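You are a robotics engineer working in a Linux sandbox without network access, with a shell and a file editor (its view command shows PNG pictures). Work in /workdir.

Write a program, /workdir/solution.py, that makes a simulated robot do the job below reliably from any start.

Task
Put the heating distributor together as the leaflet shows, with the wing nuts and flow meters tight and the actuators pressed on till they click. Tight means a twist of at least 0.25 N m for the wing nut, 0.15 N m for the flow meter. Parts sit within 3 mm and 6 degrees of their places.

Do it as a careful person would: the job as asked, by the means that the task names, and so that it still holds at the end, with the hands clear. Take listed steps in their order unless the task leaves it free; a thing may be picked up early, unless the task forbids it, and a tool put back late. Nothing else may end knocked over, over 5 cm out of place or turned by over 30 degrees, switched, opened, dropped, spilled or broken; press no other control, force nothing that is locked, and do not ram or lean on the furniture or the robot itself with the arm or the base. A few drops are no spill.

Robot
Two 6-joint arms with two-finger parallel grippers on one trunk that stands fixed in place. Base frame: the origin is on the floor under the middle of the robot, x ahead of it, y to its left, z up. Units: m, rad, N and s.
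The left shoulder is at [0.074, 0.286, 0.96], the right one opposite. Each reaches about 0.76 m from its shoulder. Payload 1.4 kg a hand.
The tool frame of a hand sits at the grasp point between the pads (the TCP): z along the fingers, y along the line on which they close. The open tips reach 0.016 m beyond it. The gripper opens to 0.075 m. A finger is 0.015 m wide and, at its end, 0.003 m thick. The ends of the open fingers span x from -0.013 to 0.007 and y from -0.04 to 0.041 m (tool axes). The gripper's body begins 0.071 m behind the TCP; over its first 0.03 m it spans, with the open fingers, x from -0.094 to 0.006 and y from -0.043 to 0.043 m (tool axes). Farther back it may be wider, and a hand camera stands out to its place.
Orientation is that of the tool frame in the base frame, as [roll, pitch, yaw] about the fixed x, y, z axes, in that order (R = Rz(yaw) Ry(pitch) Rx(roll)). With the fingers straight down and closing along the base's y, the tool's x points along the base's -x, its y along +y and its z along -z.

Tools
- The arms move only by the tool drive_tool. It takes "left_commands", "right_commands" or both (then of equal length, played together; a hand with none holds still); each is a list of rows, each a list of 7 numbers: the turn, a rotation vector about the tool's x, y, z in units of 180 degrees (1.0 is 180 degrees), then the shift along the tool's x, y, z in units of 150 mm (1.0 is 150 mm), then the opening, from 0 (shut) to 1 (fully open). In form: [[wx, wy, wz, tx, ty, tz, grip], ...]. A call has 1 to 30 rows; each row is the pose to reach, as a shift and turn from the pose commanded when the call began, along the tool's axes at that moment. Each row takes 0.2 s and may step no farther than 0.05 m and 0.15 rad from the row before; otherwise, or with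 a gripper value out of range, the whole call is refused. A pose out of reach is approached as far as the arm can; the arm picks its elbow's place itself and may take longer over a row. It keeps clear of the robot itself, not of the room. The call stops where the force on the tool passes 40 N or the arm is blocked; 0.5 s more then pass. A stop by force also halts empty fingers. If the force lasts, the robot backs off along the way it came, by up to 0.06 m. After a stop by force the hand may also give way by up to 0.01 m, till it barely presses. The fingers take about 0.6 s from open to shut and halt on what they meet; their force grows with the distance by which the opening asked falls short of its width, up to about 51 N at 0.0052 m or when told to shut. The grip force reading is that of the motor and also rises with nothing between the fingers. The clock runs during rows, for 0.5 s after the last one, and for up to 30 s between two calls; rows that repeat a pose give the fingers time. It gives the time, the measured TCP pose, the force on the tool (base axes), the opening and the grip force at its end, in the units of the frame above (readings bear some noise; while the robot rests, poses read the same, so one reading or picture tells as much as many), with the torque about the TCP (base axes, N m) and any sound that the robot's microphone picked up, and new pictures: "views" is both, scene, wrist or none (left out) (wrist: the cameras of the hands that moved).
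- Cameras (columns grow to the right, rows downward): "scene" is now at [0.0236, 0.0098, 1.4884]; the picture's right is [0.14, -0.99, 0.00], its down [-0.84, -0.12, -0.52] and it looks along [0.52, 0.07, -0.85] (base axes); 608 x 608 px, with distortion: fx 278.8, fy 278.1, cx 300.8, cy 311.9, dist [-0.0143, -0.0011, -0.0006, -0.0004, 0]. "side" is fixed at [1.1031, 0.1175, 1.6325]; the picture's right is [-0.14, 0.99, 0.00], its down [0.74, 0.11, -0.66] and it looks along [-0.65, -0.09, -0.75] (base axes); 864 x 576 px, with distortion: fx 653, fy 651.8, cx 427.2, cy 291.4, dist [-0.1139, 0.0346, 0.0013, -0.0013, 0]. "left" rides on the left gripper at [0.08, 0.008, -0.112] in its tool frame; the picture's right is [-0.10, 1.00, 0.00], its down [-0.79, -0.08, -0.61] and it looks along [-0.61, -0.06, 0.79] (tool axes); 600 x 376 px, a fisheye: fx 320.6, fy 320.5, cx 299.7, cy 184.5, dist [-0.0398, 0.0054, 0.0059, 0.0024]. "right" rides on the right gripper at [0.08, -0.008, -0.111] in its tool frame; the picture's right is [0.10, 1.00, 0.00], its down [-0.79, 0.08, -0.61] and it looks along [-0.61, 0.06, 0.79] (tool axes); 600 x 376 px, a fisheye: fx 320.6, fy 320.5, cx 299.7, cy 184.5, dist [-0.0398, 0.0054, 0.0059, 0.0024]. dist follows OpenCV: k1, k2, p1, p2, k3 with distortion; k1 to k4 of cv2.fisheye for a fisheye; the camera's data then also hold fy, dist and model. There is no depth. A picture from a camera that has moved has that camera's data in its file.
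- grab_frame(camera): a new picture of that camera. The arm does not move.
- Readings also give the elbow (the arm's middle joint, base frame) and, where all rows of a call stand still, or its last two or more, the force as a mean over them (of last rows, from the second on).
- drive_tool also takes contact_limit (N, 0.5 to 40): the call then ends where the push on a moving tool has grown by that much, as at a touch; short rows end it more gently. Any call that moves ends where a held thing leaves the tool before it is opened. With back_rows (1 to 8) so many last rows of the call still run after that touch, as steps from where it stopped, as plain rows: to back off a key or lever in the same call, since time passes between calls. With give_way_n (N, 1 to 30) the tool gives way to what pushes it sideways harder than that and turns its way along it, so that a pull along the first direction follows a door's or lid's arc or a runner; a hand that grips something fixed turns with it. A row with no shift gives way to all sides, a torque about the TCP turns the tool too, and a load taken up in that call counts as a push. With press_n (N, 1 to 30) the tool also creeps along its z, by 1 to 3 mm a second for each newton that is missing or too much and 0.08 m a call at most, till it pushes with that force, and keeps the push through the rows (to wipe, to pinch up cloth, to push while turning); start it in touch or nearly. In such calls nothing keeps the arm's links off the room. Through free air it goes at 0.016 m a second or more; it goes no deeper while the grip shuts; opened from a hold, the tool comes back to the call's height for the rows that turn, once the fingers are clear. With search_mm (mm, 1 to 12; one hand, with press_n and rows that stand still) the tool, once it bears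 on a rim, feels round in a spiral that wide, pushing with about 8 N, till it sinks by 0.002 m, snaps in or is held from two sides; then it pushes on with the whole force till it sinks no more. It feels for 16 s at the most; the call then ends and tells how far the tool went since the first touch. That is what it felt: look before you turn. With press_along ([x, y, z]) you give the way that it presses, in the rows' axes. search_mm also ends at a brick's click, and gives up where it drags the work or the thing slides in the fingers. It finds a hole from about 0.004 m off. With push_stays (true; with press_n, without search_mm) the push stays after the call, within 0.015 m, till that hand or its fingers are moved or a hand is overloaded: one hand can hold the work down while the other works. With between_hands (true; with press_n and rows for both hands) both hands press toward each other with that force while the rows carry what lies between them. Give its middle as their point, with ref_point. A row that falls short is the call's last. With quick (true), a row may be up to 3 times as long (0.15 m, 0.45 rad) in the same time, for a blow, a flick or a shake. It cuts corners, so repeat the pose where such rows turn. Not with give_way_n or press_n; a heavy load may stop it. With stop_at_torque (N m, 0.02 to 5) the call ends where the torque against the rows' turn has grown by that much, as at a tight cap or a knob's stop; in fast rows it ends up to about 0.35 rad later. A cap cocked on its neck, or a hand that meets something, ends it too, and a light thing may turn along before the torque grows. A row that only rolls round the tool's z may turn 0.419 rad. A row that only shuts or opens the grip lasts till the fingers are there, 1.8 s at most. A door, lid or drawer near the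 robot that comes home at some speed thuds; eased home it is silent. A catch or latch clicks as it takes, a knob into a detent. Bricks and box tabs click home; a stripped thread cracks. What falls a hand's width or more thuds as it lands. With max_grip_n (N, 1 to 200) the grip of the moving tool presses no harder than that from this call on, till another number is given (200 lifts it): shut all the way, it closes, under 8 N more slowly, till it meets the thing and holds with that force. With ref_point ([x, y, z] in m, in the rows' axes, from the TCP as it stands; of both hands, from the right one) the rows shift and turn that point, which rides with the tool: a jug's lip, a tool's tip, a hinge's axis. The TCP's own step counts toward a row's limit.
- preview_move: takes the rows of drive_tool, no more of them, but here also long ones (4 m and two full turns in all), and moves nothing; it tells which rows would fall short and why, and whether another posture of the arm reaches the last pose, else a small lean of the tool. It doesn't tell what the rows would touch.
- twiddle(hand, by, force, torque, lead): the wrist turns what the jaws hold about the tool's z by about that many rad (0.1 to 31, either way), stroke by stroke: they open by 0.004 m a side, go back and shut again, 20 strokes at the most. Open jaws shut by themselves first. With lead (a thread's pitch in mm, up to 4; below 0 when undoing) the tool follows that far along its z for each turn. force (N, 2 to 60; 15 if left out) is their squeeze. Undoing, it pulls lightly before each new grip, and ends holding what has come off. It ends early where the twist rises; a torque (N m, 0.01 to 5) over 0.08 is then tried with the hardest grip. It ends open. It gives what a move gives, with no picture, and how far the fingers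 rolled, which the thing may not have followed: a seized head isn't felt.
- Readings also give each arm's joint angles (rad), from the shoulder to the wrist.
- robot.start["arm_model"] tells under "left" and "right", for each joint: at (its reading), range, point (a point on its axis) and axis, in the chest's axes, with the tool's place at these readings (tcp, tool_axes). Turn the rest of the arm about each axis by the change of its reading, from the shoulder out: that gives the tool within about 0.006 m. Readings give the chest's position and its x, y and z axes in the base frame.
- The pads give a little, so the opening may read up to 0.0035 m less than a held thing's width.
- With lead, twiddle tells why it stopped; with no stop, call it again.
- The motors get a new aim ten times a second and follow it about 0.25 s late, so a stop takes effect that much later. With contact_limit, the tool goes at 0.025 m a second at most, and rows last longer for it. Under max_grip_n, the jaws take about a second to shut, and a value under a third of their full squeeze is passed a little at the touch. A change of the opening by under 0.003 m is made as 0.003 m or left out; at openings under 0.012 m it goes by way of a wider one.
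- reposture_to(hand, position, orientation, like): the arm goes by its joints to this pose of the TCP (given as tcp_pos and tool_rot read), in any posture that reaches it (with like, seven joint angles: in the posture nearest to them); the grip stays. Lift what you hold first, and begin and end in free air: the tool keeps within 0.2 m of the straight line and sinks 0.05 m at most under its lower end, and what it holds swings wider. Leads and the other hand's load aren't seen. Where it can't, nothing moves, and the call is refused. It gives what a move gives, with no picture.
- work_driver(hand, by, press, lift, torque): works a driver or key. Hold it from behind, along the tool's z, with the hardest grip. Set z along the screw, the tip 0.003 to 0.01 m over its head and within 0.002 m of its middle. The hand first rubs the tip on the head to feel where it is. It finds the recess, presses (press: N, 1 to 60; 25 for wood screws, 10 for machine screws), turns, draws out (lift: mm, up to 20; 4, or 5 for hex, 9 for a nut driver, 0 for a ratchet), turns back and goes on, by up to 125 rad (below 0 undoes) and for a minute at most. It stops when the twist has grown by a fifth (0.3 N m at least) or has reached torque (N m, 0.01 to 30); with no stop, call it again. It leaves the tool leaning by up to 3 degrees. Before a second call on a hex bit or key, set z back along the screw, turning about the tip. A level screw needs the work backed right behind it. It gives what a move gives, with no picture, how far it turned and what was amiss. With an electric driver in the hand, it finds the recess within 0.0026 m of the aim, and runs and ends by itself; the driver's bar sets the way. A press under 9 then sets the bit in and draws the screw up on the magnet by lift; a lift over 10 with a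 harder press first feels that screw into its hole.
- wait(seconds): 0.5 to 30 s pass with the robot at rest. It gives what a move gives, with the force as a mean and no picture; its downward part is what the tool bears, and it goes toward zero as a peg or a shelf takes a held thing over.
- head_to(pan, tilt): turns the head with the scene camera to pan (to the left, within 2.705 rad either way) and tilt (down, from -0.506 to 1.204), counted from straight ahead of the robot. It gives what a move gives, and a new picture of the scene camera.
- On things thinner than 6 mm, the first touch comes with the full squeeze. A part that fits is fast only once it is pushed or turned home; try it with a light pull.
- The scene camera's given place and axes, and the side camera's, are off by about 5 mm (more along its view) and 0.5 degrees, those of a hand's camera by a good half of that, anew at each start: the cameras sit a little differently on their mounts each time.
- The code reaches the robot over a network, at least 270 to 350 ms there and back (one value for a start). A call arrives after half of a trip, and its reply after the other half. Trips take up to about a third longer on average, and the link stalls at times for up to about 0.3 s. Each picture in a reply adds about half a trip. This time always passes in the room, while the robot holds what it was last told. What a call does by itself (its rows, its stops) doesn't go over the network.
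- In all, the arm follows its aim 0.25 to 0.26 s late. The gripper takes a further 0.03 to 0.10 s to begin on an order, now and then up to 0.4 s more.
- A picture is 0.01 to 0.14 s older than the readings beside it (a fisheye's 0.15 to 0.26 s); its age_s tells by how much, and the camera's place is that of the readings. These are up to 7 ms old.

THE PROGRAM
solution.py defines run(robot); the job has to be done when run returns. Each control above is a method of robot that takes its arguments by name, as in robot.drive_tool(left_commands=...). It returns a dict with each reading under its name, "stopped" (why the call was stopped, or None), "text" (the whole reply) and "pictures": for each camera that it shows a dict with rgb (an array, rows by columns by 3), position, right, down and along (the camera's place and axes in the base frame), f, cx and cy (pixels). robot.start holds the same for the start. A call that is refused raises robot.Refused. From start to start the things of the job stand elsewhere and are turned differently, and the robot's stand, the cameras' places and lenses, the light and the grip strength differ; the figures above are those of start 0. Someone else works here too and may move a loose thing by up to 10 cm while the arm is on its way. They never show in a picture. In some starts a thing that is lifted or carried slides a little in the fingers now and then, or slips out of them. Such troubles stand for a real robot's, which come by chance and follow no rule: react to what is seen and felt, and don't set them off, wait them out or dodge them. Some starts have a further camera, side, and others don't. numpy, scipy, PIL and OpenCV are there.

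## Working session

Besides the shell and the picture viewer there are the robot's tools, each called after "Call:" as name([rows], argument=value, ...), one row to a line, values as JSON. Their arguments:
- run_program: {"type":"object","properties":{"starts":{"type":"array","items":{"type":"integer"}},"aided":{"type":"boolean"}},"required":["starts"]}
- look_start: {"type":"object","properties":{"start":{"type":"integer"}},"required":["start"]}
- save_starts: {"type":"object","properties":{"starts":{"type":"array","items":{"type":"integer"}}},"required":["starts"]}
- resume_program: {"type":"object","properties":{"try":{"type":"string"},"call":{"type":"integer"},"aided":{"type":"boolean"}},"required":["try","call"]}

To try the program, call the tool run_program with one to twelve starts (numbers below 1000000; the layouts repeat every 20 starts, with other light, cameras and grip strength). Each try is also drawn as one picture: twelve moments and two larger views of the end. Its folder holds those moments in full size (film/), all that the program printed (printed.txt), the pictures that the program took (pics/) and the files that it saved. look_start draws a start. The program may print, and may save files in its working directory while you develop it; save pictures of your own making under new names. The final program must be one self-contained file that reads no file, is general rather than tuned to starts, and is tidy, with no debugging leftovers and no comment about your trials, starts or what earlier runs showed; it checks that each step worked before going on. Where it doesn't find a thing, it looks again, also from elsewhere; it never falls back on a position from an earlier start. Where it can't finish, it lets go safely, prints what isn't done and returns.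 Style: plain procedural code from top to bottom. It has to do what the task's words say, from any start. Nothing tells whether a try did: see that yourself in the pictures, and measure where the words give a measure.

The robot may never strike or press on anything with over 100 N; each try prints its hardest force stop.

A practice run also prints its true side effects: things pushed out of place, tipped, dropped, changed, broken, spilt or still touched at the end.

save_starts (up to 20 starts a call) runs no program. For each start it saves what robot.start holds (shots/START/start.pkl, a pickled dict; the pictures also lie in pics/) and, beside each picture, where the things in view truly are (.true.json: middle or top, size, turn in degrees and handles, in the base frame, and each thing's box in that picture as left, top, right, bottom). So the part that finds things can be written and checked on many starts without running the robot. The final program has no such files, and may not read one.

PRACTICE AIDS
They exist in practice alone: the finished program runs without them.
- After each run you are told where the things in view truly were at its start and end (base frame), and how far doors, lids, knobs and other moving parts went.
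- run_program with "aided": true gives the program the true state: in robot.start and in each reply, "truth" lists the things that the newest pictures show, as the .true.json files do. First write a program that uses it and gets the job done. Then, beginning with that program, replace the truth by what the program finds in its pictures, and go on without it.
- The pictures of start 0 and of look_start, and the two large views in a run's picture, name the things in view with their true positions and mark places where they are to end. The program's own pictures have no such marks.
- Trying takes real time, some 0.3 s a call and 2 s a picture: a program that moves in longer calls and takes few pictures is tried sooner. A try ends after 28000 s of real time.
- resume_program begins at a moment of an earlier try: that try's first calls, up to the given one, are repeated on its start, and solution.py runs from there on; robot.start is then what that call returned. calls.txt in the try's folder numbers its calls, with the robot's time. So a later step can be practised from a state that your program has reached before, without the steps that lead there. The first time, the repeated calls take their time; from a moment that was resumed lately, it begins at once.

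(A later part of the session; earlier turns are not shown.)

```bash
cd /workdir && for r in 307 316 319 310 311; do echo "== $r"; grep -E "NT|SETBACK|GAVE|>>|Error|laid|closed|raked|aside|drag" runs/047_start$r/log.txt | grep -v PT | cut -c1-170 | head -60; done
```

```text
== 307
[72 t214] closed 0.0213 50.1 ([0.9, -0.4, 0.5], [-0.04, 0.05, 0.04])
[90 t253] raked ([0.781, -0.208, 0.748], 94.0, 90)
[96 t270] laid ([0.427, -0.064, 0.747], -60.0, 0)
[117 t330] closed 0.0213 50.4 ([-1.1, -0.5, -1.2], [0.02, -0.11, 0.02])
[131 t363] raked ([0.707, -0.253, 0.748], 99.0, 90)
[137 t378] laid ([0.518, -0.336, 0.747], -60.0, 0)
[148 t406] aside meter left False [ 0.46   -0.172   0.7531]
[157 t437] closed 0.0246 38.7 ([-1.2, 0.7, 0.3], [-0.04, 0.01, 0.03])
[165 t453] laid ([0.46, -0.138, 0.753], -180.0, 90)
[169 t469] aside strap left False [0.43 0.26 0.74]
[176 t491] closed 0.0216 50.2 ([0.5, -0.8, -0.3], [-0.02, -0.01, 0.02])
[185 t512] laid ([0.425, 0.263, 0.747], 1.0, 0)
[187 t518] aside meter right True [ 0.444  -0.0477  0.7531]
[197 t547] closed 0.0634 38.4 ([-10.4, -4.1, 0.2], [-0.02, -0.07, -0.03])
[204 t565] laid ([0.466, -0.025, 0.753], -31.0, 90)
[206 t570] aside actuator right True [ 0.5427 -0.2469  0.7601]
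[220 t596] closed 0.0554 39.2 ([-8.2, -2.7, 0.4], [0.05, -0.06, -0.05])
[228 t616] laid ([0.517, -0.257, 0.76], 121.0, 90)
[239 t647]    >> drive_tool {} stopped in row 5 (left hand): the arm was blocked (hand on something outside); the commanded pose is now the measured one | stops so far: 1
[249 t682]    >> drive_tool {'press_n': 30, 'press_along': [0.6196067756014975, 0.031815426288269825, 0.7842673155747413], 'push_stays': True} stopped in row 10 (left han
[250 t684]    >> drive_tool {'press_n': 30, 'press_along': [0.6239908062233206, 0.02866494994445677, 0.7809057525677806], 'push_stays': True} stopped in row 17 (left hand
[258 t702]    >> drive_tool {'quick': True} stopped in row 4 (left hand): the arm was blocked (hand on something outside); the commanded pose is now the measured one | st
[261 t707]    >> drive_tool {'quick': True} stopped in row 4 (left hand): the arm was blocked (hand on something outside); the commanded pose is now the measured one | st
[264 t712]    >> drive_tool {'quick': True} stopped in row 4 (left hand): the arm was blocked (hand on something outside); the commanded pose is now the measured one | st
[267 t719] plan nut right 2  0.041 NT posture 0 25/63 ([0.431, -0.312, 0.748], -150.0, 90)
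[288 t762] closed 0.0403 5.1 ([-0.5, 1.2, 1.3], [-0.03, 0.01, -0.03])
[289 t765] NT held 0.0403 ([0.429, -0.314, 0.78], -150.0, 90)
[295 t777] laid ([0.431, -0.313, 0.748], -149.0, 90)
[297 t782] plan nut right 2  0.041 NT posture 4 29/67 ([0.431, -0.313, 0.748], -149.0, 90)
[305 t801] closed 0.0403 5.4 ([-0.1, -0.2, 2.3], [-0.04, 0.08, 0.0])
[306 t803] NT held 0.0403 ([0.429, -0.315, 0.781], -146.0, 90)
[312 t816] laid ([0.426, -0.314, 0.748], -141.0, 90)
[314 t820] plan nut right 2  0.041 NT posture 4 31/68 ([0.426, -0.314, 0.748], -141.0, 90)
[324 t841] closed 0.0405 5.8 ([-0.8, 1.4, 1.6], [-0.07, -0.09, 0.01])
[325 t844] NT held 0.0405 ([0.426, -0.315, 0.784], -139.0, 90)
[331 t856] laid ([0.422, -0.317, 0.748], -133.0, 90)
[333 t860] plan nut right 2  0.041 NT posture 4 40/78 ([0.422, -0.317, 0.748], -133.0, 90)
[349 t890] closed 0.0403 6.1 ([-0.6, 0.7, 0.5], [-0.04, -0.01, -0.05])
[350 t892] NT held 0.0403 ([0.421, -0.318, 0.782], -132.0, 90)
[356 t905] laid ([0.422, -0.317, 0.747], -127.0, 118)
[358 t910] plan nut right 2  0.041 NT posture 4 50/88 ([0.422, -0.317, 0.747], -127.0, 118)
[360 t916] SETBACK the nut does not lie as expected
[361 t919] plan nut right 2  0.041 NT posture 2 50/88 ([0.422, -0.317, 0.747], -127.0, 118)
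[370 t934] closed 0.0396 9.0 ([-1.2, -1.0, -1.5], [0.08, -0.09, -0.01])
[371 t936] NT held 0.0396 ([0.422, -0.316, 0.782], -130.0, 117)
[379 t962] laid ([0.389, -0.026, 0.751], 63.0, 0)
[379 t962] plan nut right 3 rough 0.037 NT posture 3 40/78 ([0.707, -0.253, 0.748], 99.0, 90)
    back=laid('nut',middle(th),heading(th.pose[:3,2]),0); pick(plan,th); say('NT held',opening(plan.hand),near(th))
TypeError: can't multiply sequence by non-int of type 'numpy.bool'
== 316
[67 t198] closed 0.0213 56.3 ([-1.1, -0.8, 1.3], [0.01, -0.02, 0.07])
[81 t230] raked ([0.681, -0.248, 0.748], -97.0, 90)
[87 t244] laid ([0.603, -0.333, 0.747], -120.0, 0)
[89 t248] aside meter left True [0.444  0.1523 0.7531]
[100 t283] closed 0.0141 35.9 ([1.6, -2.4, -0.3], [0.02, 0.01, 0.03])
[108 t305] laid ([0.458, 0.181, 0.753], -30.0, 90)
[132 t378]    >> drive_tool {} stopped in row 5 (left hand): the arm was blocked (hand on something outside); the commanded pose is now the measured one | stops so far: 1
[151 t438]    >> drive_tool {'quick': True} stopped in row 4 (left hand): the arm was blocked (hand on something outside); the commanded pose is now the measured one | st
[154 t443]    >> drive_tool {'quick': True} stopped in row 4 (left hand): the arm was blocked (hand on something outside); the commanded pose is now the measured one | st
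[157 t448]    >> drive_tool {'quick': True} stopped in row 4 (left hand): the arm was blocked (hand on something outside); the commanded pose is now the measured one | st
[160 t455] plan nut right 2  0.041 NT posture 0 10/28 ([0.434, -0.194, 0.748], -4.0, 90)
[174 t487] closed 0.0399 8.6 ([-3.2, 0.7, 0.5], [-0.01, 0.02, -0.04])
[175 t489] NT held 0.0399 ([0.449, -0.193, 0.788], 1.0, 90)
[181 t501] laid ([0.443, -0.197, 0.748], 14.0, 90)
[183 t508] plan nut right 2  0.041 NT posture 4 10/28 ([0.443, -0.197, 0.748], 14.0, 90)
[195 t532] closed 0.0403 6.6 ([-2.9, -0.5, -0.5], [0.03, -0.03, -0.03])
[196 t534] NT held 0.0403 ([0.451, -0.194, 0.785], 19.0, 90)
[202 t547] laid ([0.446, -0.201, 0.747], 27.0, 118)
[204 t553] plan nut right 3  0.041 NT posture 2 5/33 ([0.446, -0.201, 0.747], 27.0, 118)
[224 t589] closed 0.041 6.3 ([0.8, 1.2, -0.5], [-0.02, -0.07, -0.05])
[225 t591] NT held 0.041 ([0.452, -0.197, 0.783], 33.0, 117)
[232 t610] laid ([0.464, -0.219, 0.747], -145.0, 118)
[234 t616] plan nut right 2  0.041 NT posture 2 50/88 ([0.464, -0.219, 0.747], -145.0, 118)
[249 t646] closed 0.0403 8.0 ([-0.4, 0.5, -0.9], [0.02, -0.06, -0.03])
[250 t649] NT held 0.0395 ([0.467, -0.216, 0.786], -154.0, 117)
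[257 t667] laid ([0.45, -0.22, 0.747], -47.0, 118)
[259 t672] plan nut right 2  0.041 NT posture 2 50/88 ([0.45, -0.22, 0.747], -47.0, 118)
[271 t695] closed 0.041 6.8 ([-0.3, 0.6, -1.6], [-0.05, -0.08, 0.0])
[272 t698] NT held 0.041 ([0.453, -0.22, 0.783], -45.0, 118)
[278 t712] laid ([0.46, -0.215, 0.747], -19.0, 118)
[280 t716] plan nut right 3  0.041 NT posture 2 5/33 ([0.46, -0.215, 0.747], -19.0, 118)
[295 t743] closed 0.041 7.0 ([-3.1, -0.7, 0.4], [0.03, -0.02, 0.0])
[296 t746] NT held 0.041 ([0.465, -0.214, 0.78], -17.0, 117)
[302 t762] laid ([0.465, -0.215, 0.747], -148.0, 118)
[302 t762] plan nut right 2  0.041 NT posture 3 39/77 ([0.681, -0.248, 0.748], -97.0, 90)
[326 t805] closed 0.0106 6.9 ([-6.5, -1.0, 0.2], [-0.02, 0.01, -0.01])
[327 t807] SETBACK the fingers missed the nut
[331 t814] plan nut right 2  0.041 NT posture 3 40/77 ([0.689, -0.236, 0.748], -123.0, 90)
[348 t843]    >> drive_tool {} stopped in row 3 (right hand): the force on the tool passed its limit at 40 N (the readings are from after the stop); the commanded pose is
[350 t846] SETBACK the nut does not lie as expected
[353 t853] plan nut right 2  0.041 NT posture 3 40/78 ([0.689, -0.236, 0.748], -123.0, 90)
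[366 t877] closed 0.0399 6.4 ([10.5, 2.9, 0.8], [-0.04, 0.2, -0.02])
[367 t879] NT held 0.0399 ([0.692, -0.234, 0.783], -127.0, 90)
[374 t901] laid ([0.403, -0.02, 0.751], 59.0, 0)
== 319
[61 t189] SETBACK the strap is not where it was
[76 t236] closed 0.0214 57.9 ([2.1, 2.0, -0.1], [-0.04, -0.01, 0.01])
[90 t266] raked ([0.681, -0.248, 0.76], -177.0, 90)
[96 t281] laid ([0.423, -0.343, 0.747], -61.0, 0)
[107 t309] aside meter right False [0.398  0.14   0.7531]
[115 t332] closed 0.0252 38.6 ([0.4, 1.1, -1.4], [-0.01, 0.03, -0.03])
[123 t352] laid ([0.431, 0.136, 0.753], -90.0, 90)
[127 t368] drag meter left 48/58 3 [ 0.  48.9  0. ]
[138 t397] dragged ([0.726, 0.056, 0.753], 129.0, 90)
[143 t413] aside meter left True [0.462  0.22   0.7531]
[155 t438] closed 0.0 34.2 ([-5.0, 1.0, 1.1], [0.01, -0.05, -0.03])
[156 t440] SETBACK the fingers missed the meter
[159 t446] aside meter left True [0.462  0.22   0.7531]
[171 t469] closed 0.0 19.7 ([-1.1, 0.6, -0.7], [0.04, 0.11, 0.02])
[172 t471] SETBACK the fingers missed the meter
[175 t477] aside meter left True [0.462  0.22   0.7531]
[188 t501] closed 0.0 35.2 ([-10.6, 4.4, 1.1], [-0.02, -0.06, 0.03])
[189 t503] SETBACK the fingers missed the meter
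[189 t503] GAVE UP the fingers missed the meter
[202 t536]    >> drive_tool {} stopped in row 5 (right hand): the arm was blocked (hand on something outside); the commanded pose is now the measured one | stops so far: 
[221 t596]    >> drive_tool {'quick': True} stopped in row 4 (right hand): the arm was blocked (hand on something outside); the commanded pose is now the measured one | s
[224 t601]    >> drive_tool {'quick': True} stopped in row 4 (right hand): the arm was blocked (hand on something outside); the commanded pose is now the measured one | s
[227 t606]    >> drive_tool {'quick': True} stopped in row 4 (right hand): the arm was blocked (hand on something outside); the commanded pose is now the measured one | s
[230 t613] plan nut right 2  0.041 NT posture 0 10/28 ([0.394, -0.131, 0.748], 179.0, 90)
[239 t631] closed 0.0411 8.6 ([-0.5, -1.0, 0.4], [0.05, 0.0, 0.02])
[240 t633] NT held 0.0411 ([0.394, -0.131, 0.782], 179.0, 90)
[246 t644] laid ([0.393, -0.13, 0.748], 180.0, 90)
[248 t648] plan nut right 2  0.041 NT posture 3 11/27 ([0.393, -0.13, 0.748], 180.0, 90)
[260 t671] closed 0.0405 10.4 ([0.5, 0.1, 0.8], [0.0, 0.01, 0.0])
[261 t673] NT held 0.0401 ([0.394, -0.13, 0.783], -180.0, 90)
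[267 t686] laid ([0.394, -0.129, 0.748], 176.0, 90)
[269 t690] plan nut right 2  0.041 NT posture 3 16/22 ([0.394, -0.129, 0.748], 176.0, 90)
[283 t715] closed 0.0405 5.3 ([-1.3, -0.8, 1.0], [-0.04, -0.02, 0.03])
[284 t717] NT held 0.0405 ([0.394, -0.129, 0.782], 177.0, 90)
[290 t729] laid ([0.394, -0.123, 0.747], 172.0, 118)
[292 t733] plan nut left 3  0.041 NT posture 2 25/63 ([0.394, -0.123, 0.747], 172.0, 118)
[314 t780] closed 0.0411 6.9 ([2.9, -3.9, 2.8], [0.1, -0.03, 0.1])
[315 t783] NT held 0.0411 ([0.389, -0.118, 0.771], 173.0, 117)
[322 t800] laid ([0.435, 0.226, 0.747], -24.0, 118)
[324 t805] plan nut left 3  0.041 NT posture 2 20/58 ([0.435, 0.226, 0.747], -24.0, 118)
[345 t843] closed 0.0411 6.6 ([-1.2, -1.0, 1.6], [-0.01, -0.05, 0.06])
[346 t845] NT held 0.0411 ([0.439, 0.226, 0.784], -22.0, 118)
[353 t864] laid ([0.43, 0.216, 0.747], -179.0, 118)
[355 t869] plan nut left 3  0.041 NT posture 2 15/53 ([0.43, 0.216, 0.747], -179.0, 118)
[367 t894] closed 0.0401 6.8 ([0.3, -0.6, -0.9], [0.02, -0.1, 0.02])
[368 t896] NT held 0.0401 ([0.434, 0.216, 0.783], 176.0, 118)
[374 t910] laid ([0.427, 0.22, 0.747], -125.0, 118)
[374 t910] plan nut right 2  0.041 NT posture 0 10/28 ([0.433, -0.264, 0.748], 108.0, 90)
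[384 t936] closed 0.0411 6.7 ([0.0, -0.6, 0.3], [-0.01, -0.05, 0.02])
[385 t938] NT held 0.0411 ([0.431, -0.262, 0.78], 110.0, 90)
[391 t949] laid ([0.434, -0.264, 0.748], 110.0, 90)
[393 t952] plan nut right 2  0.041 NT posture 3 10/28 ([0.434, -0.264, 0.748], 110.0, 90)
[408 t977] closed 0.0401 8.8 ([-3.0, -0.4, -0.3], [0.08, 0.02, 0.0])
[409 t979] NT held 0.0401 ([0.432, -0.263, 0.782], 112.0, 90)
[415 t991] laid ([0.436, -0.265, 0.748], 108.0, 90)
[417 t994] plan nut right 2  0.041 NT posture 3 10/28 ([0.436, -0.265, 0.748], 108.0, 90)
[427 t1012] closed 0.0401 7.6 ([1.6, -0.7, -0.4], [-0.01, -0.04, -0.01])
[428 t1014] NT held 0.0401 ([0.436, -0.264, 0.783], 110.0, 90)
[434 t1026] laid ([0.439, -0.267, 0.748], 106.0, 90)
[436 t1029] plan nut right 2  0.041 NT posture 3 10/28 ([0.439, -0.267, 0.748], 106.0, 90)
== 310
[62 t182] aside actuator left True [ 0.5069 -0.0827  0.7601]
[68 t199] closed 0.0554 36.0 ([-2.9, 0.0, 0.0], [0.0, -0.07, 0.02])
[75 t216] laid ([0.52, -0.057, 0.76], -30.0, 90)
[89 t253]    >> drive_tool {} stopped in row 5 (right hand): the arm was blocked (hand on something outside); the commanded pose is now the measured one | stops so far: 1
[110 t317]    >> drive_tool {'quick': True} stopped in row 4 (right hand): the arm was blocked (hand on something outside); the commanded pose is now the measured one | s
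[113 t322]    >> drive_tool {'quick': True} stopped in row 4 (right hand): the arm was blocked (hand on something outside); the commanded pose is now the measured one | s
[116 t329] plan nut right 2  0.041 NT posture 0 25/63 ([0.346, -0.205, 0.748], -72.0, 90)
[126 t347] closed 0.0404 5.7 ([-0.2, 0.6, 0.6], [-0.07, -0.04, -0.03])
[127 t350] NT held 0.0404 ([0.348, -0.207, 0.783], -71.0, 90)
[133 t361] laid ([0.344, -0.205, 0.748], -69.0, 90)
[135 t364] plan nut right 2  0.041 NT posture 4 31/68 ([0.344, -0.205, 0.748], -69.0, 90)
[150 t392] closed 0.04 11.1 ([0.3, 0.1, -0.2], [-0.09, -0.04, -0.02])
[151 t394] NT held 0.04 ([0.347, -0.207, 0.782], -65.0, 90)
[157 t404]    >> drive_tool {} None | stops so far: 3
[159 t408] laid ([0.334, -0.214, 0.747], -54.0, 118)
[161 t412] plan nut right 2  0.041 NT posture 0 25/63 ([0.334, -0.214, 0.747], -54.0, 118)
[163 t418] SETBACK the nut does not lie as expected
[163 t418] plan nut right 3  0.041 NT posture 2 15/23 ([0.334, -0.214, 0.747], -54.0, 118)
[176 t441] closed 0.0413 6.8 ([-1.9, -1.8, 0.1], [0.02, -0.05, 0.04])
[177 t443] NT held 0.0413 ([0.338, -0.215, 0.78], -52.0, 117)
[183 t456] laid ([0.34, -0.139, 0.747], 4.0, 118)
[185 t461] plan nut right 2  0.041 NT posture 2 50/88 ([0.34, -0.139, 0.747], 4.0, 118)
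[211 t509] closed 0.0384 9.1 ([-0.1, -1.2, 3.3], [-0.03, 0.0, -0.01])
[212 t509]    >> drive_tool {} stopped in row 5 (right hand): the held thing left the tool; the commanded pose is now the measured one | stops so far: 3
[213 t512] SETBACK the nut slipped from the fingers
[217 t523] plan nut right 2  0.041 NT posture 2 50/88 ([0.341, -0.14, 0.747], 4.0, 118)
[228 t546] closed 0.0409 10.2 ([-1.5, 0.0, 1.4], [-0.05, 0.01, -0.07])
[229 t549] NT held 0.0409 ([0.341, -0.14, 0.781], 5.0, 118)
[236 t568] laid ([0.329, -0.143, 0.751], 178.0, 0)
[236 t568] plan nut right 3 rough 0.013 NT posture 0 54/91 ([0.712, -0.099, 0.748], -152.0, 90)
    back=laid('nut',middle(th),heading(th.pose[:3,2]),0); pick(plan,th); say('NT held',opening(plan.hand),near(th))
TypeError: can't multiply sequence by non-int of type 'numpy.bool'
== 311
[67 t199]    >> drive_tool {} stopped in row 5 (left hand): the arm was blocked (hand on something outside); the commanded pose is now the measured one | stops so far: 1
[88 t265]    >> drive_tool {'quick': True} stopped in row 4 (left hand): the arm was blocked (hand on something outside); the commanded pose is now the measured one | sto
[91 t270]    >> drive_tool {'quick': True} stopped in row 4 (left hand): the arm was blocked (hand on something outside); the commanded pose is now the measured one | sto
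[94 t277] plan nut right 3  0.041 NT posture 0 30/68 ([0.395, -0.008, 0.748], 88.0, 90)
[112 t319] closed 0.0414 5.3 ([-1.9, -1.4, 2.9], [0.04, -0.02, -0.07])
[113 t321] NT held 0.0414 ([0.394, -0.009, 0.779], 87.0, 90)
[119 t332] laid ([0.394, -0.011, 0.748], 90.0, 90)
[121 t336] plan nut right 3  0.041 NT posture 4 29/66 ([0.394, -0.011, 0.748], 90.0, 90)
[139 t370] closed 0.0405 4.1 ([-0.1, -0.7, 0.9], [0.03, -0.07, -0.03])
[140 t373] NT held 0.0405 ([0.391, -0.013, 0.78], 91.0, 90)
[146 t386] laid ([0.41, -0.006, 0.747], 97.0, 118)
[148 t391] plan nut right 3 rough 0.04 NT posture 2 4/42 ([0.41, -0.006, 0.747], 97.0, 118)
    back=laid('nut',middle(th),heading(th.pose[:3,2]),0); pick(plan,th); say('NT held',opening(plan.hand),near(th))
TypeError: can't multiply sequence by non-int of type 'numpy.bool'
```

```bash
cd /workdir && awk -F'[][ ]' '$2>=96 && $2<=190' runs/047_start319/log.txt | cut -c1-210; echo; awk -F'[][ ]' '$2>=302 && $2<=368' runs/047_start316/log.txt | cut -c1-250
```

```text
[96 t281] laid ([0.423, -0.343, 0.747], -61.0, 0)
[98 t286] locate actuator 0.94 0.88 126 0 [12.3  4.4 -0.3] mm [  0.1   0.  -26.1] deg
[100 t290] rim [-0.2 -5.5  0. ] 0.68
[100 t290] rim [-0.2  0.3  0. ] 0.68
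[100 t290] locate strap 0.94 0.90 118 0 [-6.4 -2.2 -0.2] mm [-0.  -0.1 -1. ] deg
[107 t309] rim [ 0.  -0.2  0. ] 0.69
[107 t309] rim [-0.5  0.   0. ] 0.74
[107 t309] rim [ 0.  -0.2  0. ] 0.68
[107 t309] rim [ 0. -1.  0.] 0.7
[107 t309] rim [ 0.2 -0.5  0. ] 0.75
[107 t309] rim [0.  0.5 0. ] 0.7
[107 t309] rim [ 1.  -4.2  0. ] 0.41
[107 t309] rim [ 0.  -0.2  0. ] 0.69
[107 t309] rim [-0.5  0.   0. ] 0.74
[107 t309] rim [ 0.  -0.2  0. ] 0.68
[107 t309] rim [0. 1. 0.] 0.7
[107 t309] rim [-0.5  0.5  0. ] 0.75
[107 t309] rim [ 0.  -0.5  0. ] 0.7
[107 t309] rim [ 1.  -4.2  0. ] 0.41
[107 t309] rim [0.  0.3 0. ] 0.69
[107 t309] rim [0.5 0.  0. ] 0.74
[107 t309] rim [0.  0.3 0. ] 0.68
[107 t309] rim [ 0. -1.  0.] 0.7
[107 t309] rim [ 0.2 -0.5  0. ] 0.75
[107 t309] rim [0.  0.5 0. ] 0.7
[107 t309] posture [1.39, 1.09, 0.8] 3 ([0.423, -0.343, 0.747], -61.0, 0)
[107 t309] aside meter right False [0.398  0.14   0.7531]
[109 t322] track meter 0.54 0.73 47 shown 1.00 0 [ 1.   0.2 -0.2] mm [-0.   0.1  0.5] deg
[112 t326] track meter 0.64 0.74 59 shown 1.00 0 [ 1.1  0.2 -0.3] mm [-0.   0.1  0.1] deg
[114 t330] at grasp [-0.1  0.4 -0.5] mm [-0.1  0.1 -0.2] deg
[115 t332] closed 0.0252 38.6 ([0.4, 1.1, -1.4], [-0.01, 0.03, -0.03])
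[117 t335] load 0.51 37 [-0.7  0.8 -0.6] mm [-0.1 -0.   0.1] deg slid 0.63 47 [-0.   0.8  1.1] mm [ 0.1 -1.  -0.1] deg
[120 t347]   lower 1 4.8 [-3.3, -7.1, 4.9]
[123 t352] laid ([0.431, 0.136, 0.753], -90.0, 90)
[127 t368] locate meter 0.87 0.91 113 0 [ 0.2 -3.3  0. ] mm [-0.   0.2  0.1] deg
[127 t368] drag meter left 48/58 3 [ 0.  48.9  0. ]
[130 t380] track meter 0.84 0.69 75 shown 0.90 0 [-0.9 -2.3 -0.5] mm [ 0.1 -0.1  0. ] deg
[134 t387] track meter 0.84 0.75 88 shown 0.94 0 [-0.3 -1.8 -0.6] mm [-0.  -0.  -0.1] deg
[138 t397] dragged ([0.726, 0.056, 0.753], 129.0, 90)
[141 t406] locate meter 0.80 0.61 104 0 [  8.8 -45.7   4. ] mm [  0.1  -0.  -21.4] deg
[143 t413] locate meter 0.82 0.66 103 0 [ 1.7 -1.3 -2.7] mm [-0.  0.  1.] deg
[143 t413] aside meter left True [0.462  0.22   0.7531]
[145 t421] track meter 0.67 0.59 62 shown 0.86 0 [-1.1 -0.2 -0.4] mm [-0.1  0.  -1.2] deg
[147 t424] track meter 0.73 0.49 59 shown 0.78 0 [-1.7  1.2 -0.2] mm [ 0.  -0.  -0.8] deg
[154 t435] at grasp [-3.3 -0.2 -7.7] mm [ 0.5  1.1 -0. ] deg
[155 t438] closed 0.0 34.2 ([-5.0, 1.0, 1.1], [0.01, -0.05, -0.03])
[156 t440] SETBACK the fingers missed the meter
[159 t446] locate meter 0.86 0.63 98 0 [ 0.6 -1.6  1. ] mm [-0.   0.   0.3] deg
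[159 t446] aside meter left True [0.462  0.22   0.7531]
[161 t451] track meter 0.67 0.57 59 shown 0.84 0 [-0.6  1.3 -0.4] mm [-0.1  0.2 -1.3] deg
[163 t454] track meter 0.73 0.48 59 shown 0.76 0 [-0.8  1.7 -0.4] mm [-0.1  0.1 -0.9] deg
[170 t466] at grasp [-3.2  0.4 -3.5] mm [ 0.1  0.2 -0. ] deg
[171 t469] closed 0.0 19.7 ([-1.1, 0.6, -0.7], [0.04, 0.11, 0.02])
[172 t471] SETBACK the fingers missed the meter
[175 t477] locate meter 0.82 0.68 98 0 [4.2 0.9 2.3] mm [ 0.  -0.  -3.5] deg
[175 t477] aside meter left True [0.462  0.22   0.7531]
[177 t483] track meter 0.79 0.56 67 shown 0.82 0 [-0.  -0.9 -0.5] mm [-0.1  0.2 -0.8] deg
[180 t487] track meter 0.71 0.44 48 shown 0.76 0 [-0.4  1.  -0. ] mm [-0.1  0.1  1.3] deg
[187 t498] at grasp [ 2.5  0.3 -2.1] mm [-0.1  0.8 -0.2] deg
[188 t501] closed 0.0 35.2 ([-10.6, 4.4, 1.1], [-0.02, -0.06, 0.03])
[189 t503] SETBACK the fingers missed the meter
[189 t503] GAVE UP the fingers missed the meter

[302 t762] laid ([0.465, -0.215, 0.747], -148.0, 118)
[302 t762] plan nut right 2  0.041 NT posture 3 39/77 ([0.681, -0.248, 0.748], -97.0, 90)
[304 t768] track nut 0.86 0.58 85 shown 1.00 3 [-2.4  0.1 -0.2] mm [-0.  -0.8 -1. ] deg
[309 t775] track nut 0.81 0.60 79 shown 0.93 3 [-2.4 -0.1  0.4] mm [-0.  -0.3 -0.6] deg
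[317 t787] track nut 0.69 0.57 79 shown 1.00 3 [-2.3 -0.5 -0.5] mm [-0.1 -1.1 -0.6] deg
[325 t800]   lower 1 -1.8 [-9.0, -1.9, 2.2]
[325 t800] at grasp [-0.9  0.4 -3. ] mm [ 0.2  1.9 -0.3] deg
[326 t805] closed 0.0106 6.9 ([-6.5, -1.0, 0.2], [-0.02, 0.01, -0.01])
[327 t807] SETBACK the fingers missed the nut
[331 t814] locate nut 0.71 0.72 69 3 [6.6 7.6 2.1] mm [  0.3   1.3 -25. ] deg
[331 t814] plan nut right 2  0.041 NT posture 3 40/77 ([0.689, -0.236, 0.748], -123.0, 90)
[333 t818] track nut 0.86 0.56 56 shown 0.64 3 [ 0.7  0.4 -0.6] mm [-0.7 -1.1 -1.6] deg
[341 t830] track nut 0.55 0.65 61 shown 1.00 3 [ 1.2  0.2 -0.4] mm [ 0.2  0.2 -0.6] deg
[348 t843]    >> drive_tool {} stopped in row 3 (right hand): the force on the tool passed its limit at 40 N (the readings are from after the stop); the commanded pose is now the measured one | stops so far: 5, the hardest at 40 N
[350 t846] track nut 0.80 0.59 82 shown 0.57 3 [11.4  2.2  2.8] mm [-0.5 -0.5 -1.8] deg
[350 t846] SETBACK the nut does not lie as expected
[353 t853] locate nut 0.61 0.72 61 3 [-4.8 -1.8 -4.8] mm [0.5 0.7 1.9] deg
[353 t853] plan nut right 2  0.041 NT posture 3 40/78 ([0.689, -0.236, 0.748], -123.0, 90)
[355 t858] track nut 0.82 0.62 55 shown 1.00 3 [-3.9 -0.4 -1.4] mm [-0.  -0.4 -0.6] deg
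[358 t862] track nut 0.00 0.46 0 shown 0.00 3 [0. 0. 0.] mm [0. 0. 0.] deg
[364 t871] track nut 0.00 0.28 0 shown 0.00 3 [0. 0. 0.] mm [0. 0. 0.] deg
[365 t874]   lower 1 1.5 [-7.1, -0.4, 4.5]
[365 t874] at grasp [ 1.6 -0.3  1.5] mm [ 0.4 -0.2 -0.3] deg
[366 t877] closed 0.0399 6.4 ([10.5, 2.9, 0.8], [-0.04, 0.2, -0.02])
[367 t879] NT held 0.0399 ([0.692, -0.234, 0.783], -127.0, 90)
```

```bash
cd /workdir && cat src/p6_carry.py
```

```text
# ---------------------------------------------------------------- planning grasps

TIPS = np.array([[0.0059, 0, 0.016], [-0.0075, 0, 0.0145]])
# For each small part, lying and standing: how far up its axis it is held, how deep the fingertips go, and its width.
HOLDS = {'nut': ((0.0145, 0.0075, 0.041), (0.0055, 0.004, 0.016)), 'meter': ((0.026, 0.009, 0.026), (0.025, 0.007, 0.026)),
         'actuator': ((0.033, 0.01, 0.04), (0.033, 0.012, 0.04))}
# Points by which a part may be pinched just to move it, the best first.
PINCHES = {'nut': [0.011 * Z], 'meter': [0.03 * Z, 0.046 * Z, 0.057 * Z, 0.006 * Z], 'actuator': [0.026 * Z, 0.04 * Z, 0.009 * Z],
           'strap': [0.012 * Z + y * Y for y in (0, 0.035, -0.035, 0.065, -0.065)]}
AZIMUTHS = np.arange(12) * np.pi / 6
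ROLLING_ROOM = 0.026


def tip_pose(point, rotation):
    """Tool pose with the fingertips' lowest corner at a point."""
    return pose(point - rotation @ min(TIPS, key=lambda tip: (rotation @ tip)[2]), rotation)


def pad_pose(contact, rotation, depth):
    """Tool pose with a point well inside the pads, and the fingertips `depth` below it."""
    down = -rotation[2]
    spots = [np.array([x, 0, ((TIPS @ down).max() - depth - x * down[0]) / down[2]]) for x in np.arange(0.003, -0.009, -0.001)]
    spot = max(spots, key=lambda p: min(0.006, 0.0062 - p[0], 0.0153 + 0.11 * p[0] - p[2], 0.81 * p[0] - 0.585 * p[2] + 0.0146))
    return pose(contact - rotation @ spot, rotation)


def new_grasp(tool, width, cost, rough=False, fits=True):
    """A way to hold a thing: the tool in its frame, and its width. `fits`: whether it will do for fitting the thing."""
    return SimpleNamespace(tool=tool, width=width, cost=cost, rough=rough, fits=fits and not rough,
                           corners=apply(tool, hand_corners(round(width + 0.011, 3))))


@functools.lru_cache(None)
def grasps(kind, posture):
    """The grasps that suit a kind in a posture."""
    frame, found = postures(kind)[posture], []
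    for tilt, turn in itertools.product(np.radians(np.arange(-55, 61, 5)), (0, np.pi)):
        if kind in BARS and posture:
            tools = [pose(rotation=frame.T) @ tip_pose(np.array([x, 0, -0.004]), pointing(turn, tilt))
                     for x in np.arange(-0.033, -0.016, 0.001)]
            found.append(max((new_grasp(tool, 0.034, abs(tilt), fits=False) for tool in tools), key=lambda grasp: leeway(kind, grasp)))
        elif kind in BARS:
            found.append(new_grasp(tip_pose(np.array([-0.012, 0, -0.01]), pointing(turn, tilt)), 0.034, abs(tilt)))
            for skew in (0, 0.25, -0.25, 0.5, -0.5):
                point = Z * 0.0185 + 0.003 * np.sign(tilt + 0.1) * spin(2, turn + np.pi / 2 + skew)[:, 0]
                tool = tip_pose(point, pointing(turn + np.pi / 2 + skew, tilt))
                found.append(new_grasp(tool, 0.027, 4 + 2 * abs(tilt) + 8 * abs(skew)))
        elif kind == 'strap' and posture:
            for end in (-0.0745, 0.0745):
                contact, depth, width = (((0, end, -0.009), 0.005, 0.022), ((0.0075, end, 0.002), 0.009, 0.015))[posture - 1]
                tool = pose(rotation=frame.T) @ pad_pose(np.array(contact), pointing(turn + np.pi / 2, tilt), depth)
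                found.append(new_grasp(tool, width, 0, fits=False))
        elif kind == 'strap':
            for along, lean in itertools.product((-0.045, 0, 0.045), (0, 0.12, -0.12, 0.24, -0.24, 0.36, -0.36)):
                rotation = pointing(turn + np.pi / 2, tilt)
                tool = tip_pose(np.array([0, along + 0.008 * rotation[1, 2], -0.0095 + 0.007 * abs(lean)]), rotation)
                cost = 0.5 * abs(tilt) + 30 * abs(along) + 8 * abs(lean) + 180 * abs(lean) ** 3
                found.append(new_grasp(pose(0.0135 * Z, spin(1, lean)) @ tool, 0.022, cost))
        else:
            along, depth, width = HOLDS[kind][posture == 1]
            contact = frame[:, 2] * along
            depth = min(depth, contact[2] - (SHAPES[kind].triangles @ frame[2]).min() - 0.0005)
            tool = pose(rotation=frame.T) @ pad_pose(contact, pointing(turn, tilt), depth)
            found.append(new_grasp(tool, width, 0, fits=kind != 'nut' or posture == 1))
    return [grasp for grasp in found if leeway(kind, grasp) > 0]


def leeway(kind, grasp):
    """The room between the open hand and the very thing that it is about to take."""
    points, room = hand_points(grasp.width + 0.011)
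    return spare(SHAPES[kind], apply(grasp.tool, points), room) + 0.0015


def span(kind, relative):
    """The least and greatest y of what a thing at a pose in the tool frame has between the fingers."""
    points = apply(relative, load_points(kind))
    between = points[(points[:, 0] < 0.01) & (points[:, 0] > 0.7 * points[:, 2] - 0.023) & (points[:, 2] < 0.02), 1]
    return between.min(initial=0), between.max(initial=0)


def pinches(hand, thing, where):
    """Rough grasps of a thing as it lies, askew or by one end: good enough to bring it within easier reach.

    A wing nut is only pinched about square: by its wings, or by the faces of its hub above them.
    """
    kind, lying, options, found = thing.kind, abs(where[2, 2]) < 0.7, [], []
    angles = np.radians(list(itertools.product(np.arange(0, 360, 5), (0, 7, -7, 14, -14), np.arange(-60, 41, 2))))
    angles = angles[(np.abs(np.sin(2 * angles[:, 0])) < 0.6) | (kind != 'nut')]
    axis, skew = heading(where[:3, 1 if kind == 'strap' else 2 if lying else 0]), np.abs(np.sin(angles[:, :1]))
    tools = np.tile(np.eye(4), (len(angles), 1, 1))
    tools[:, :3, :3] = Rotation.from_euler('ZXY', angles + [axis, 0, 0]).as_matrix() @ pointing(0)
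    awkward = 4 + 3 * np.abs(np.sin(2 * angles[:, 0])) + 2 * skew[:, 0] + 8 * np.abs(angles[:, 1])
    for point, (grip, shallow) in itertools.product(PINCHES[kind], (((-0.001, 0, 0.009), 0), ((0.002, 0, 0.0125), 2))):
        contact = np.where((skew > 0.9) & (kind == 'nut' and lying), apply(where, 0.0046 * Z) + 0.008 * Z, apply(where, point))
        tools[:, :3, 3] = contact - tools[:, :3, :3] @ grip
        costs = awkward + shallow + 80 * np.linalg.norm(point - PINCHES[kind][0])
        order = costs + reach_cost(hand, tools, 0.04)
        above = (tools[:, 2, :3] @ hand_corners(0.03).T).min(1) + tools[:, 2, 3] > TABLE - 0.002
        options += [(order[k], costs[k], tools[k].copy()) for k in np.nonzero(np.isfinite(order) & above)[0]]
    for _, cost, tool in sorted((options[k] for k in S.random.permutation(len(options))[:3000]), key=lambda option: option[0]):
        low, high = span(kind, inverse(tool) @ where)
        grasp = new_grasp(inverse(where) @ tool @ pose(Y * (low + high) / 2), high - low, cost, rough=True)
        if grasp.width < 0.066 and np.isfinite(reach_cost(hand, where @ grasp.tool, 0.04)) and leeway(kind, grasp) > 0:
            found.append((min(0.003, room_for(hand, grasp, thing, where, grasp.width + 0.011)), grasp))
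        if sum(room == 0.003 for room, _ in found) == 12:
            break
    return [grasp for room, grasp in sorted(found, key=lambda pair: -pair[0])[:12] if room >= 0]


def reach_cost(hand, tools, least=0.08):
    """The cost of having a hand at tool poses and just above them: high near the joints' limits and where it failed."""
    margin = np.minimum(slack(hand, solve_many(hand, tools)), slack(hand, solve_many(hand, lifted(tools, 0.035))))
    cost = np.where(margin > least, np.maximum(0, 0.4 - margin) / 0.3, np.inf)
    for tool in S.arm[hand].failures:
        close = np.linalg.norm(tools[..., :3, 3] - tool[:3, 3], axis=-1) < 0.07
        cost = cost + 3 * (close & ((tools[..., :3, :3] * tool[:3, :3]).sum((-1, -2)) > 2.96))
    return cost


def room_for(hand, grasp, thing, where, width):
    """Spare room for the arm that takes or leaves a thing at a pose. A rough pinch may use up some of the margin."""
    tool, least = where @ grasp.tool, 1.0
    for stage in (tool, backed(tool, 0.02), backed(tool, 0.04), lifted(tool, 0.018), lifted(tool, 0.035)):
        q = solve_many(hand, stage)
        points, room = arm_points(hand, q, min(width, 0.075))
        if slack(hand, q) < 0.03 or (points[:, 2] - room).min() < TABLE - 0.002:
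            return -1.0
        least = min(least, gap(points, room - 0.003 * grasp.rough, [thing], 0.008, 0))
        if least < 0:
            break
    return least


def stopovers(thing, goal, shunned):
    """Poses in which a thing may be left for a new grasp.

    Each comes with its cost, its pose once it is let go, and a key that is the same for all that end up alike.
    """
    kind, posture, stops = thing.kind, posture_of(thing.kind, thing.pose), []
    lying = posture if kind == 'nut' and posture != 1 else 0
    for number, (spot, cost) in enumerate(free_spots(thing, shunned)):
        cost += np.linalg.norm(spot - middle(thing)) + np.linalg.norm(spot - goal)
        for azimuth in AZIMUTHS:
            flat = laid(kind, spot, azimuth, lying)
            stops.append((flat, cost + (kind == 'nut'), flat, (number, azimuth, 0)))
            for pitch in {'nut': (0, 0.25, 0.5), 'meter': (0,), 'actuator': (0,)}.get(kind, ()):
                tipped = set_on(thing.shape, spin(2, azimuth) @ spin(0, pitch), spot, TABLE)
                stops.append((tipped, cost + 2 * pitch + (kind == 'meter'), laid(kind, spot, azimuth, 1),
                              (number, azimuth * (kind == 'nut'), 1)))
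            if kind == 'strap' and posture:
                unchanged = laid(kind, spot, azimuth, posture)
                stops.append((unchanged, cost, unchanged, (number, azimuth, 1)))
                for pitch in (0.7, 0.85, 1.0, 1.15):
                    leaning = flat @ pose(-0.077 * Y, spin(0, pitch)) @ pose(0.077 * Y)
                    stops.append((leaning, cost + 6 * pitch, flat, (number, azimuth, 0)))
    return stops + cradles() if kind in BARS else stops


def cradles():
    """Stopovers on the rest, where a bar that is set down on a lower edge rolls upright."""
    stops = []
    for side, turn in itertools.product((-0.044, 0.044), (0, np.pi)):
        upright = things_of('rest')[0].pose @ pose((0, side, 0.051), spin(2, turn))
        for roll in (0, 0.25, -0.25, 0.35, -0.35, 0.45, -0.45, 0.55, -0.55):
            edge = np.array([0, -0.0145 * np.sign(roll), -0.017])
            stops.append((upright @ pose(edge, spin(0, roll)) @ pose(-edge), 1 + 6 * roll ** 2, upright, ('rest', side, turn)))
    return stops


def plan_carry(thing, goals, shunned=None):
    """The first step of the cheapest way to bring a thing to one of the goals, laying it down between grasps.

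    Without goals, any place on the table will do that is far from the shunned points.
    """
    kind, where = thing.kind, settled(thing.kind, thing.pose)
    posture = posture_of(kind, where)
    turns = AZIMUTHS if kind in SMALL[1:] and posture else [0, 0.25, -0.25] if kind == 'strap' and not posture else [0]
    starts = [turned_about(where, centre_of(thing.shape, where), turn) for turn in turns]
    families = {posture, 1, 0 if kind != 'nut' or posture == 1 else 1} if kind in SMALL else {0, posture}
    ways = [(hand, grasp) for hand in HANDS for family in families for grasp in grasps(kind, family)]
    plan = cheapest_way(thing, starts, goals, [], ways) if goals else None
    if plan is None or plan.cost > 9.5:
        stops = stopovers(thing, (goals + [where])[0][:3, 3], shunned)
        plan = cheapest_way(thing, starts, goals, stops, ways)
        if (plan is None or plan.cost > 24) and kind in PINCHES:
            ways += [(hand, grasp) for hand in HANDS for grasp in pinches(hand, thing, where)]
            plan = cheapest_way(thing, starts, goals, stops, ways)
    return plan


def way_costs(thing, poses, ends, hand, grasp):
    """What it costs to take or leave a thing with a grasp in each of the poses, obstacles aside."""
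    cost, tools = np.full(len(poses), np.inf), poses @ grasp.tool
    usable = (poses[:, 2, :3] @ grasp.corners.T).min(1) + poses[:, 2, 3] > TABLE - 0.002
    usable[ends] &= grasp.fits
    if grasp.fits and thing.kind in BARS:
        usable &= poses[:, 2, 2] > 0.975
    if grasp.rough:
        usable &= poses[:, 2, :3] @ poses[0, 2, :3] > 0.99
        usable[1:ends.stop] = False
    cost[usable] = 2 + grasp.cost / 2 + reach_cost(hand, tools[usable], 0.04 if grasp.rough else 0.08)
    tilt, glance = np.arccos(np.clip(-tools[ends, 2, :3] @ np.array([Z, (-0.61, 0, 0.79)]).T, -1, 1)).T
    cost[ends] += 20 * np.maximum(0, tilt - 0.9) + 6 * np.maximum(0, glance - 1.0)
    return cost


def cheapest_steps(cost, first, toll, group, restful, last, count):
    """The cheapest chain of up to `count` carries as (way, pose) pairs, the first pair first, and its cost.

    `cost` is by way and pose; `first`, `toll` and `last` are what it costs to begin at, stop at and end at each pose.
    A thing left at a pose may be taken up again at the restful poses of the same group.
    """
    total, origin, steps, poses = first, np.arange(len(first)), [], np.arange(len(first))
    for _ in range(count):
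        source = (total + cost).argmin(1)
        taken = total[source] + cost[range(len(cost)), source]
        live = np.append(np.nonzero(np.isfinite(taken))[0], 0)
        way = live[(taken[live, None] + cost[live]).argmin(0)]
        total = taken[way] + cost[way, poses] + toll
        steps.append((total + last, source, way, origin))
        order, best = np.argsort(-total), np.zeros(group.max() + 1, int)
        best[group[order]] = order
        origin = best[group]
        total = np.where(restful, total[origin], np.inf).astype(np.float32)
    number = int(np.argmin([step[0].min() for step in steps]))
    at, used = steps[number][0].argmin(), []
    for _, source, way, origin in steps[number::-1]:
        used = [(way[at], source[way[at]]), (way[at], at)] + used
        at = origin[source[way[at]]]
    return used, steps[number][0].min()


def cheapest_way(thing, starts, goals, stops, ways):
    """Search over ways to hold a thing and poses to leave it in; room is checked where the best chain so far needs it."""
    poses, ends = np.array(starts + goals + [stop[0] for stop in stops]), slice(len(starts), len(starts) + len(goals))
    keys, opening_at, free = {}, {}, {}
    group = np.array([keys.setdefault(key, len(keys)) for key in list(range(ends.stop)) + [stop[3] for stop in stops]])
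    toll = np.r_[np.zeros(ends.stop), [stop[1] for stop in stops]]
    restful = np.array([False] * ends.stop + [np.abs(stop[0] - stop[2]).max() < 1e-6 for stop in stops])
    first, last = np.full((2, len(poses)), np.inf, np.float32)
    first[:ends.start] = [6 * apart(starts[0], start)[1] * (thing.kind == 'strap') for start in starts]
    last[ends if goals else slice(ends.stop, None)] = [250 * (1 - goal[2, 2]) for goal in goals] or 0
    cost = np.array([way_costs(thing, poses, ends, *way) for way in ways], np.float32)
    for _ in range(400):
        used, total = cheapest_steps(cost, first, toll, group, restful, last, 4 if goals and stops else 1)
        if not np.isfinite(total):
            break
        if all(pair in opening_at for pair in used):
            (k, start), (_, end) = used[:2]
            return SimpleNamespace(hand=ways[k][0], grasp=ways[k][1], turn=inverse(starts[0]) @ starts[start], goal=poses[end],
                                   width=opening_at[k, start], rest=stops[end - ends.stop][2] if end >= ends.stop else None,
                                   steps=len(used) // 2, cost=total)
        for at in {at for _, at in used if at >= ends.stop} - set(free):
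            free[at] = lies_free(thing, poses[at])
            cost[:, at] += 0 if free[at] else np.inf
        for k, at in {(k, at) for way, at in used for k in range(max(0, way - 4), min(len(ways), way + 5))} - set(opening_at):
            (hand, grasp), room = ways[k], -1
            held = grasp.width + (0.008 * first[at] if at < ends.start else 0)
            extras = ((0.008, 0),) if ends.start <= at < ends.stop else ((0.018, 0), (0.011, 2))
            for extra, penalty in ((ROLLING_ROOM, 0),) if thing.kind in BARS and at >= ends.stop and not restful[at] else extras:
                if room < 0.002 and np.isfinite(cost[k, at]):
                    room, opening_at[k, at] = room_for(hand, grasp, thing, poses[at], held + extra), min(0.075, held + extra)
                    added = np.inf if room < 0 else penalty + 5 * (1 - room / 0.008) ** 2
            if (k, at) in opening_at:
                cost[k, at] += added
                cost[k, ends.stop:] += 0.05 * min(added, 1) * (at >= ends.stop)
    return None
```

```bash
cd /workdir && cat sv.py | head -30; OMP_NUM_THREADS=1 python3 sv.py 047_start319 3 1 c130 c141 c145 c147 c163 c180 | tail -3; cp v/a.png v/b.png; OMP_NUM_THREADS=1 python3 sv.py 047_start316 3 1 c309 c317 c333 c341 c350 c358 | tail -3; sed -n 340,352p runs/047_start316/calls.txt | cut -c1-200
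```

```text
"""sv.py RUN cols scale [tags/indices]: stored views with the models drawn in"""
from off import *
V=load_views(sys.argv[1]); cols=int(sys.argv[2]); sc=float(sys.argv[3]); sel=sys.argv[4:]
crop=None
if sel and sel[0].startswith('crop='): crop=[int(int(a)*sc) for a in sel[0][5:].split(',')]; sel=sel[1:]
plain='plain' in sel; sel=[a for a in sel if a!='plain']
ims=[]
for i,v in enumerate(V):
    if sel and v.tag not in sel and 'c%d'%v.call not in sel and str(i) not in sel: continue
    im=draw(v,[] if plain else [(SHAPES[k],P) for k,P in v.things],sc)
    if crop: im=im[crop[1]:crop[3],crop[0]:crop[2]]
    ims.append(label(im,'%d c%d %s'%(i,v.call,v.tag)))
grid(ims,cols); print(len(V),len(ims))
99 6
73 6
340 830.5 s drive_tool
341 830.8 s grab_frame
342 835.0 s drive_tool
343 837.0 s drive_tool
344 838.6 s drive_tool
345 840.0 s drive_tool
346 841.6 s drive_tool
347 843.2 s drive_tool
348 845.0 s drive_tool
349 846.0 s reposture_to
350 846.3 s grab_frame
351 849.1 s drive_tool
352 852.6 s drive_tool
```

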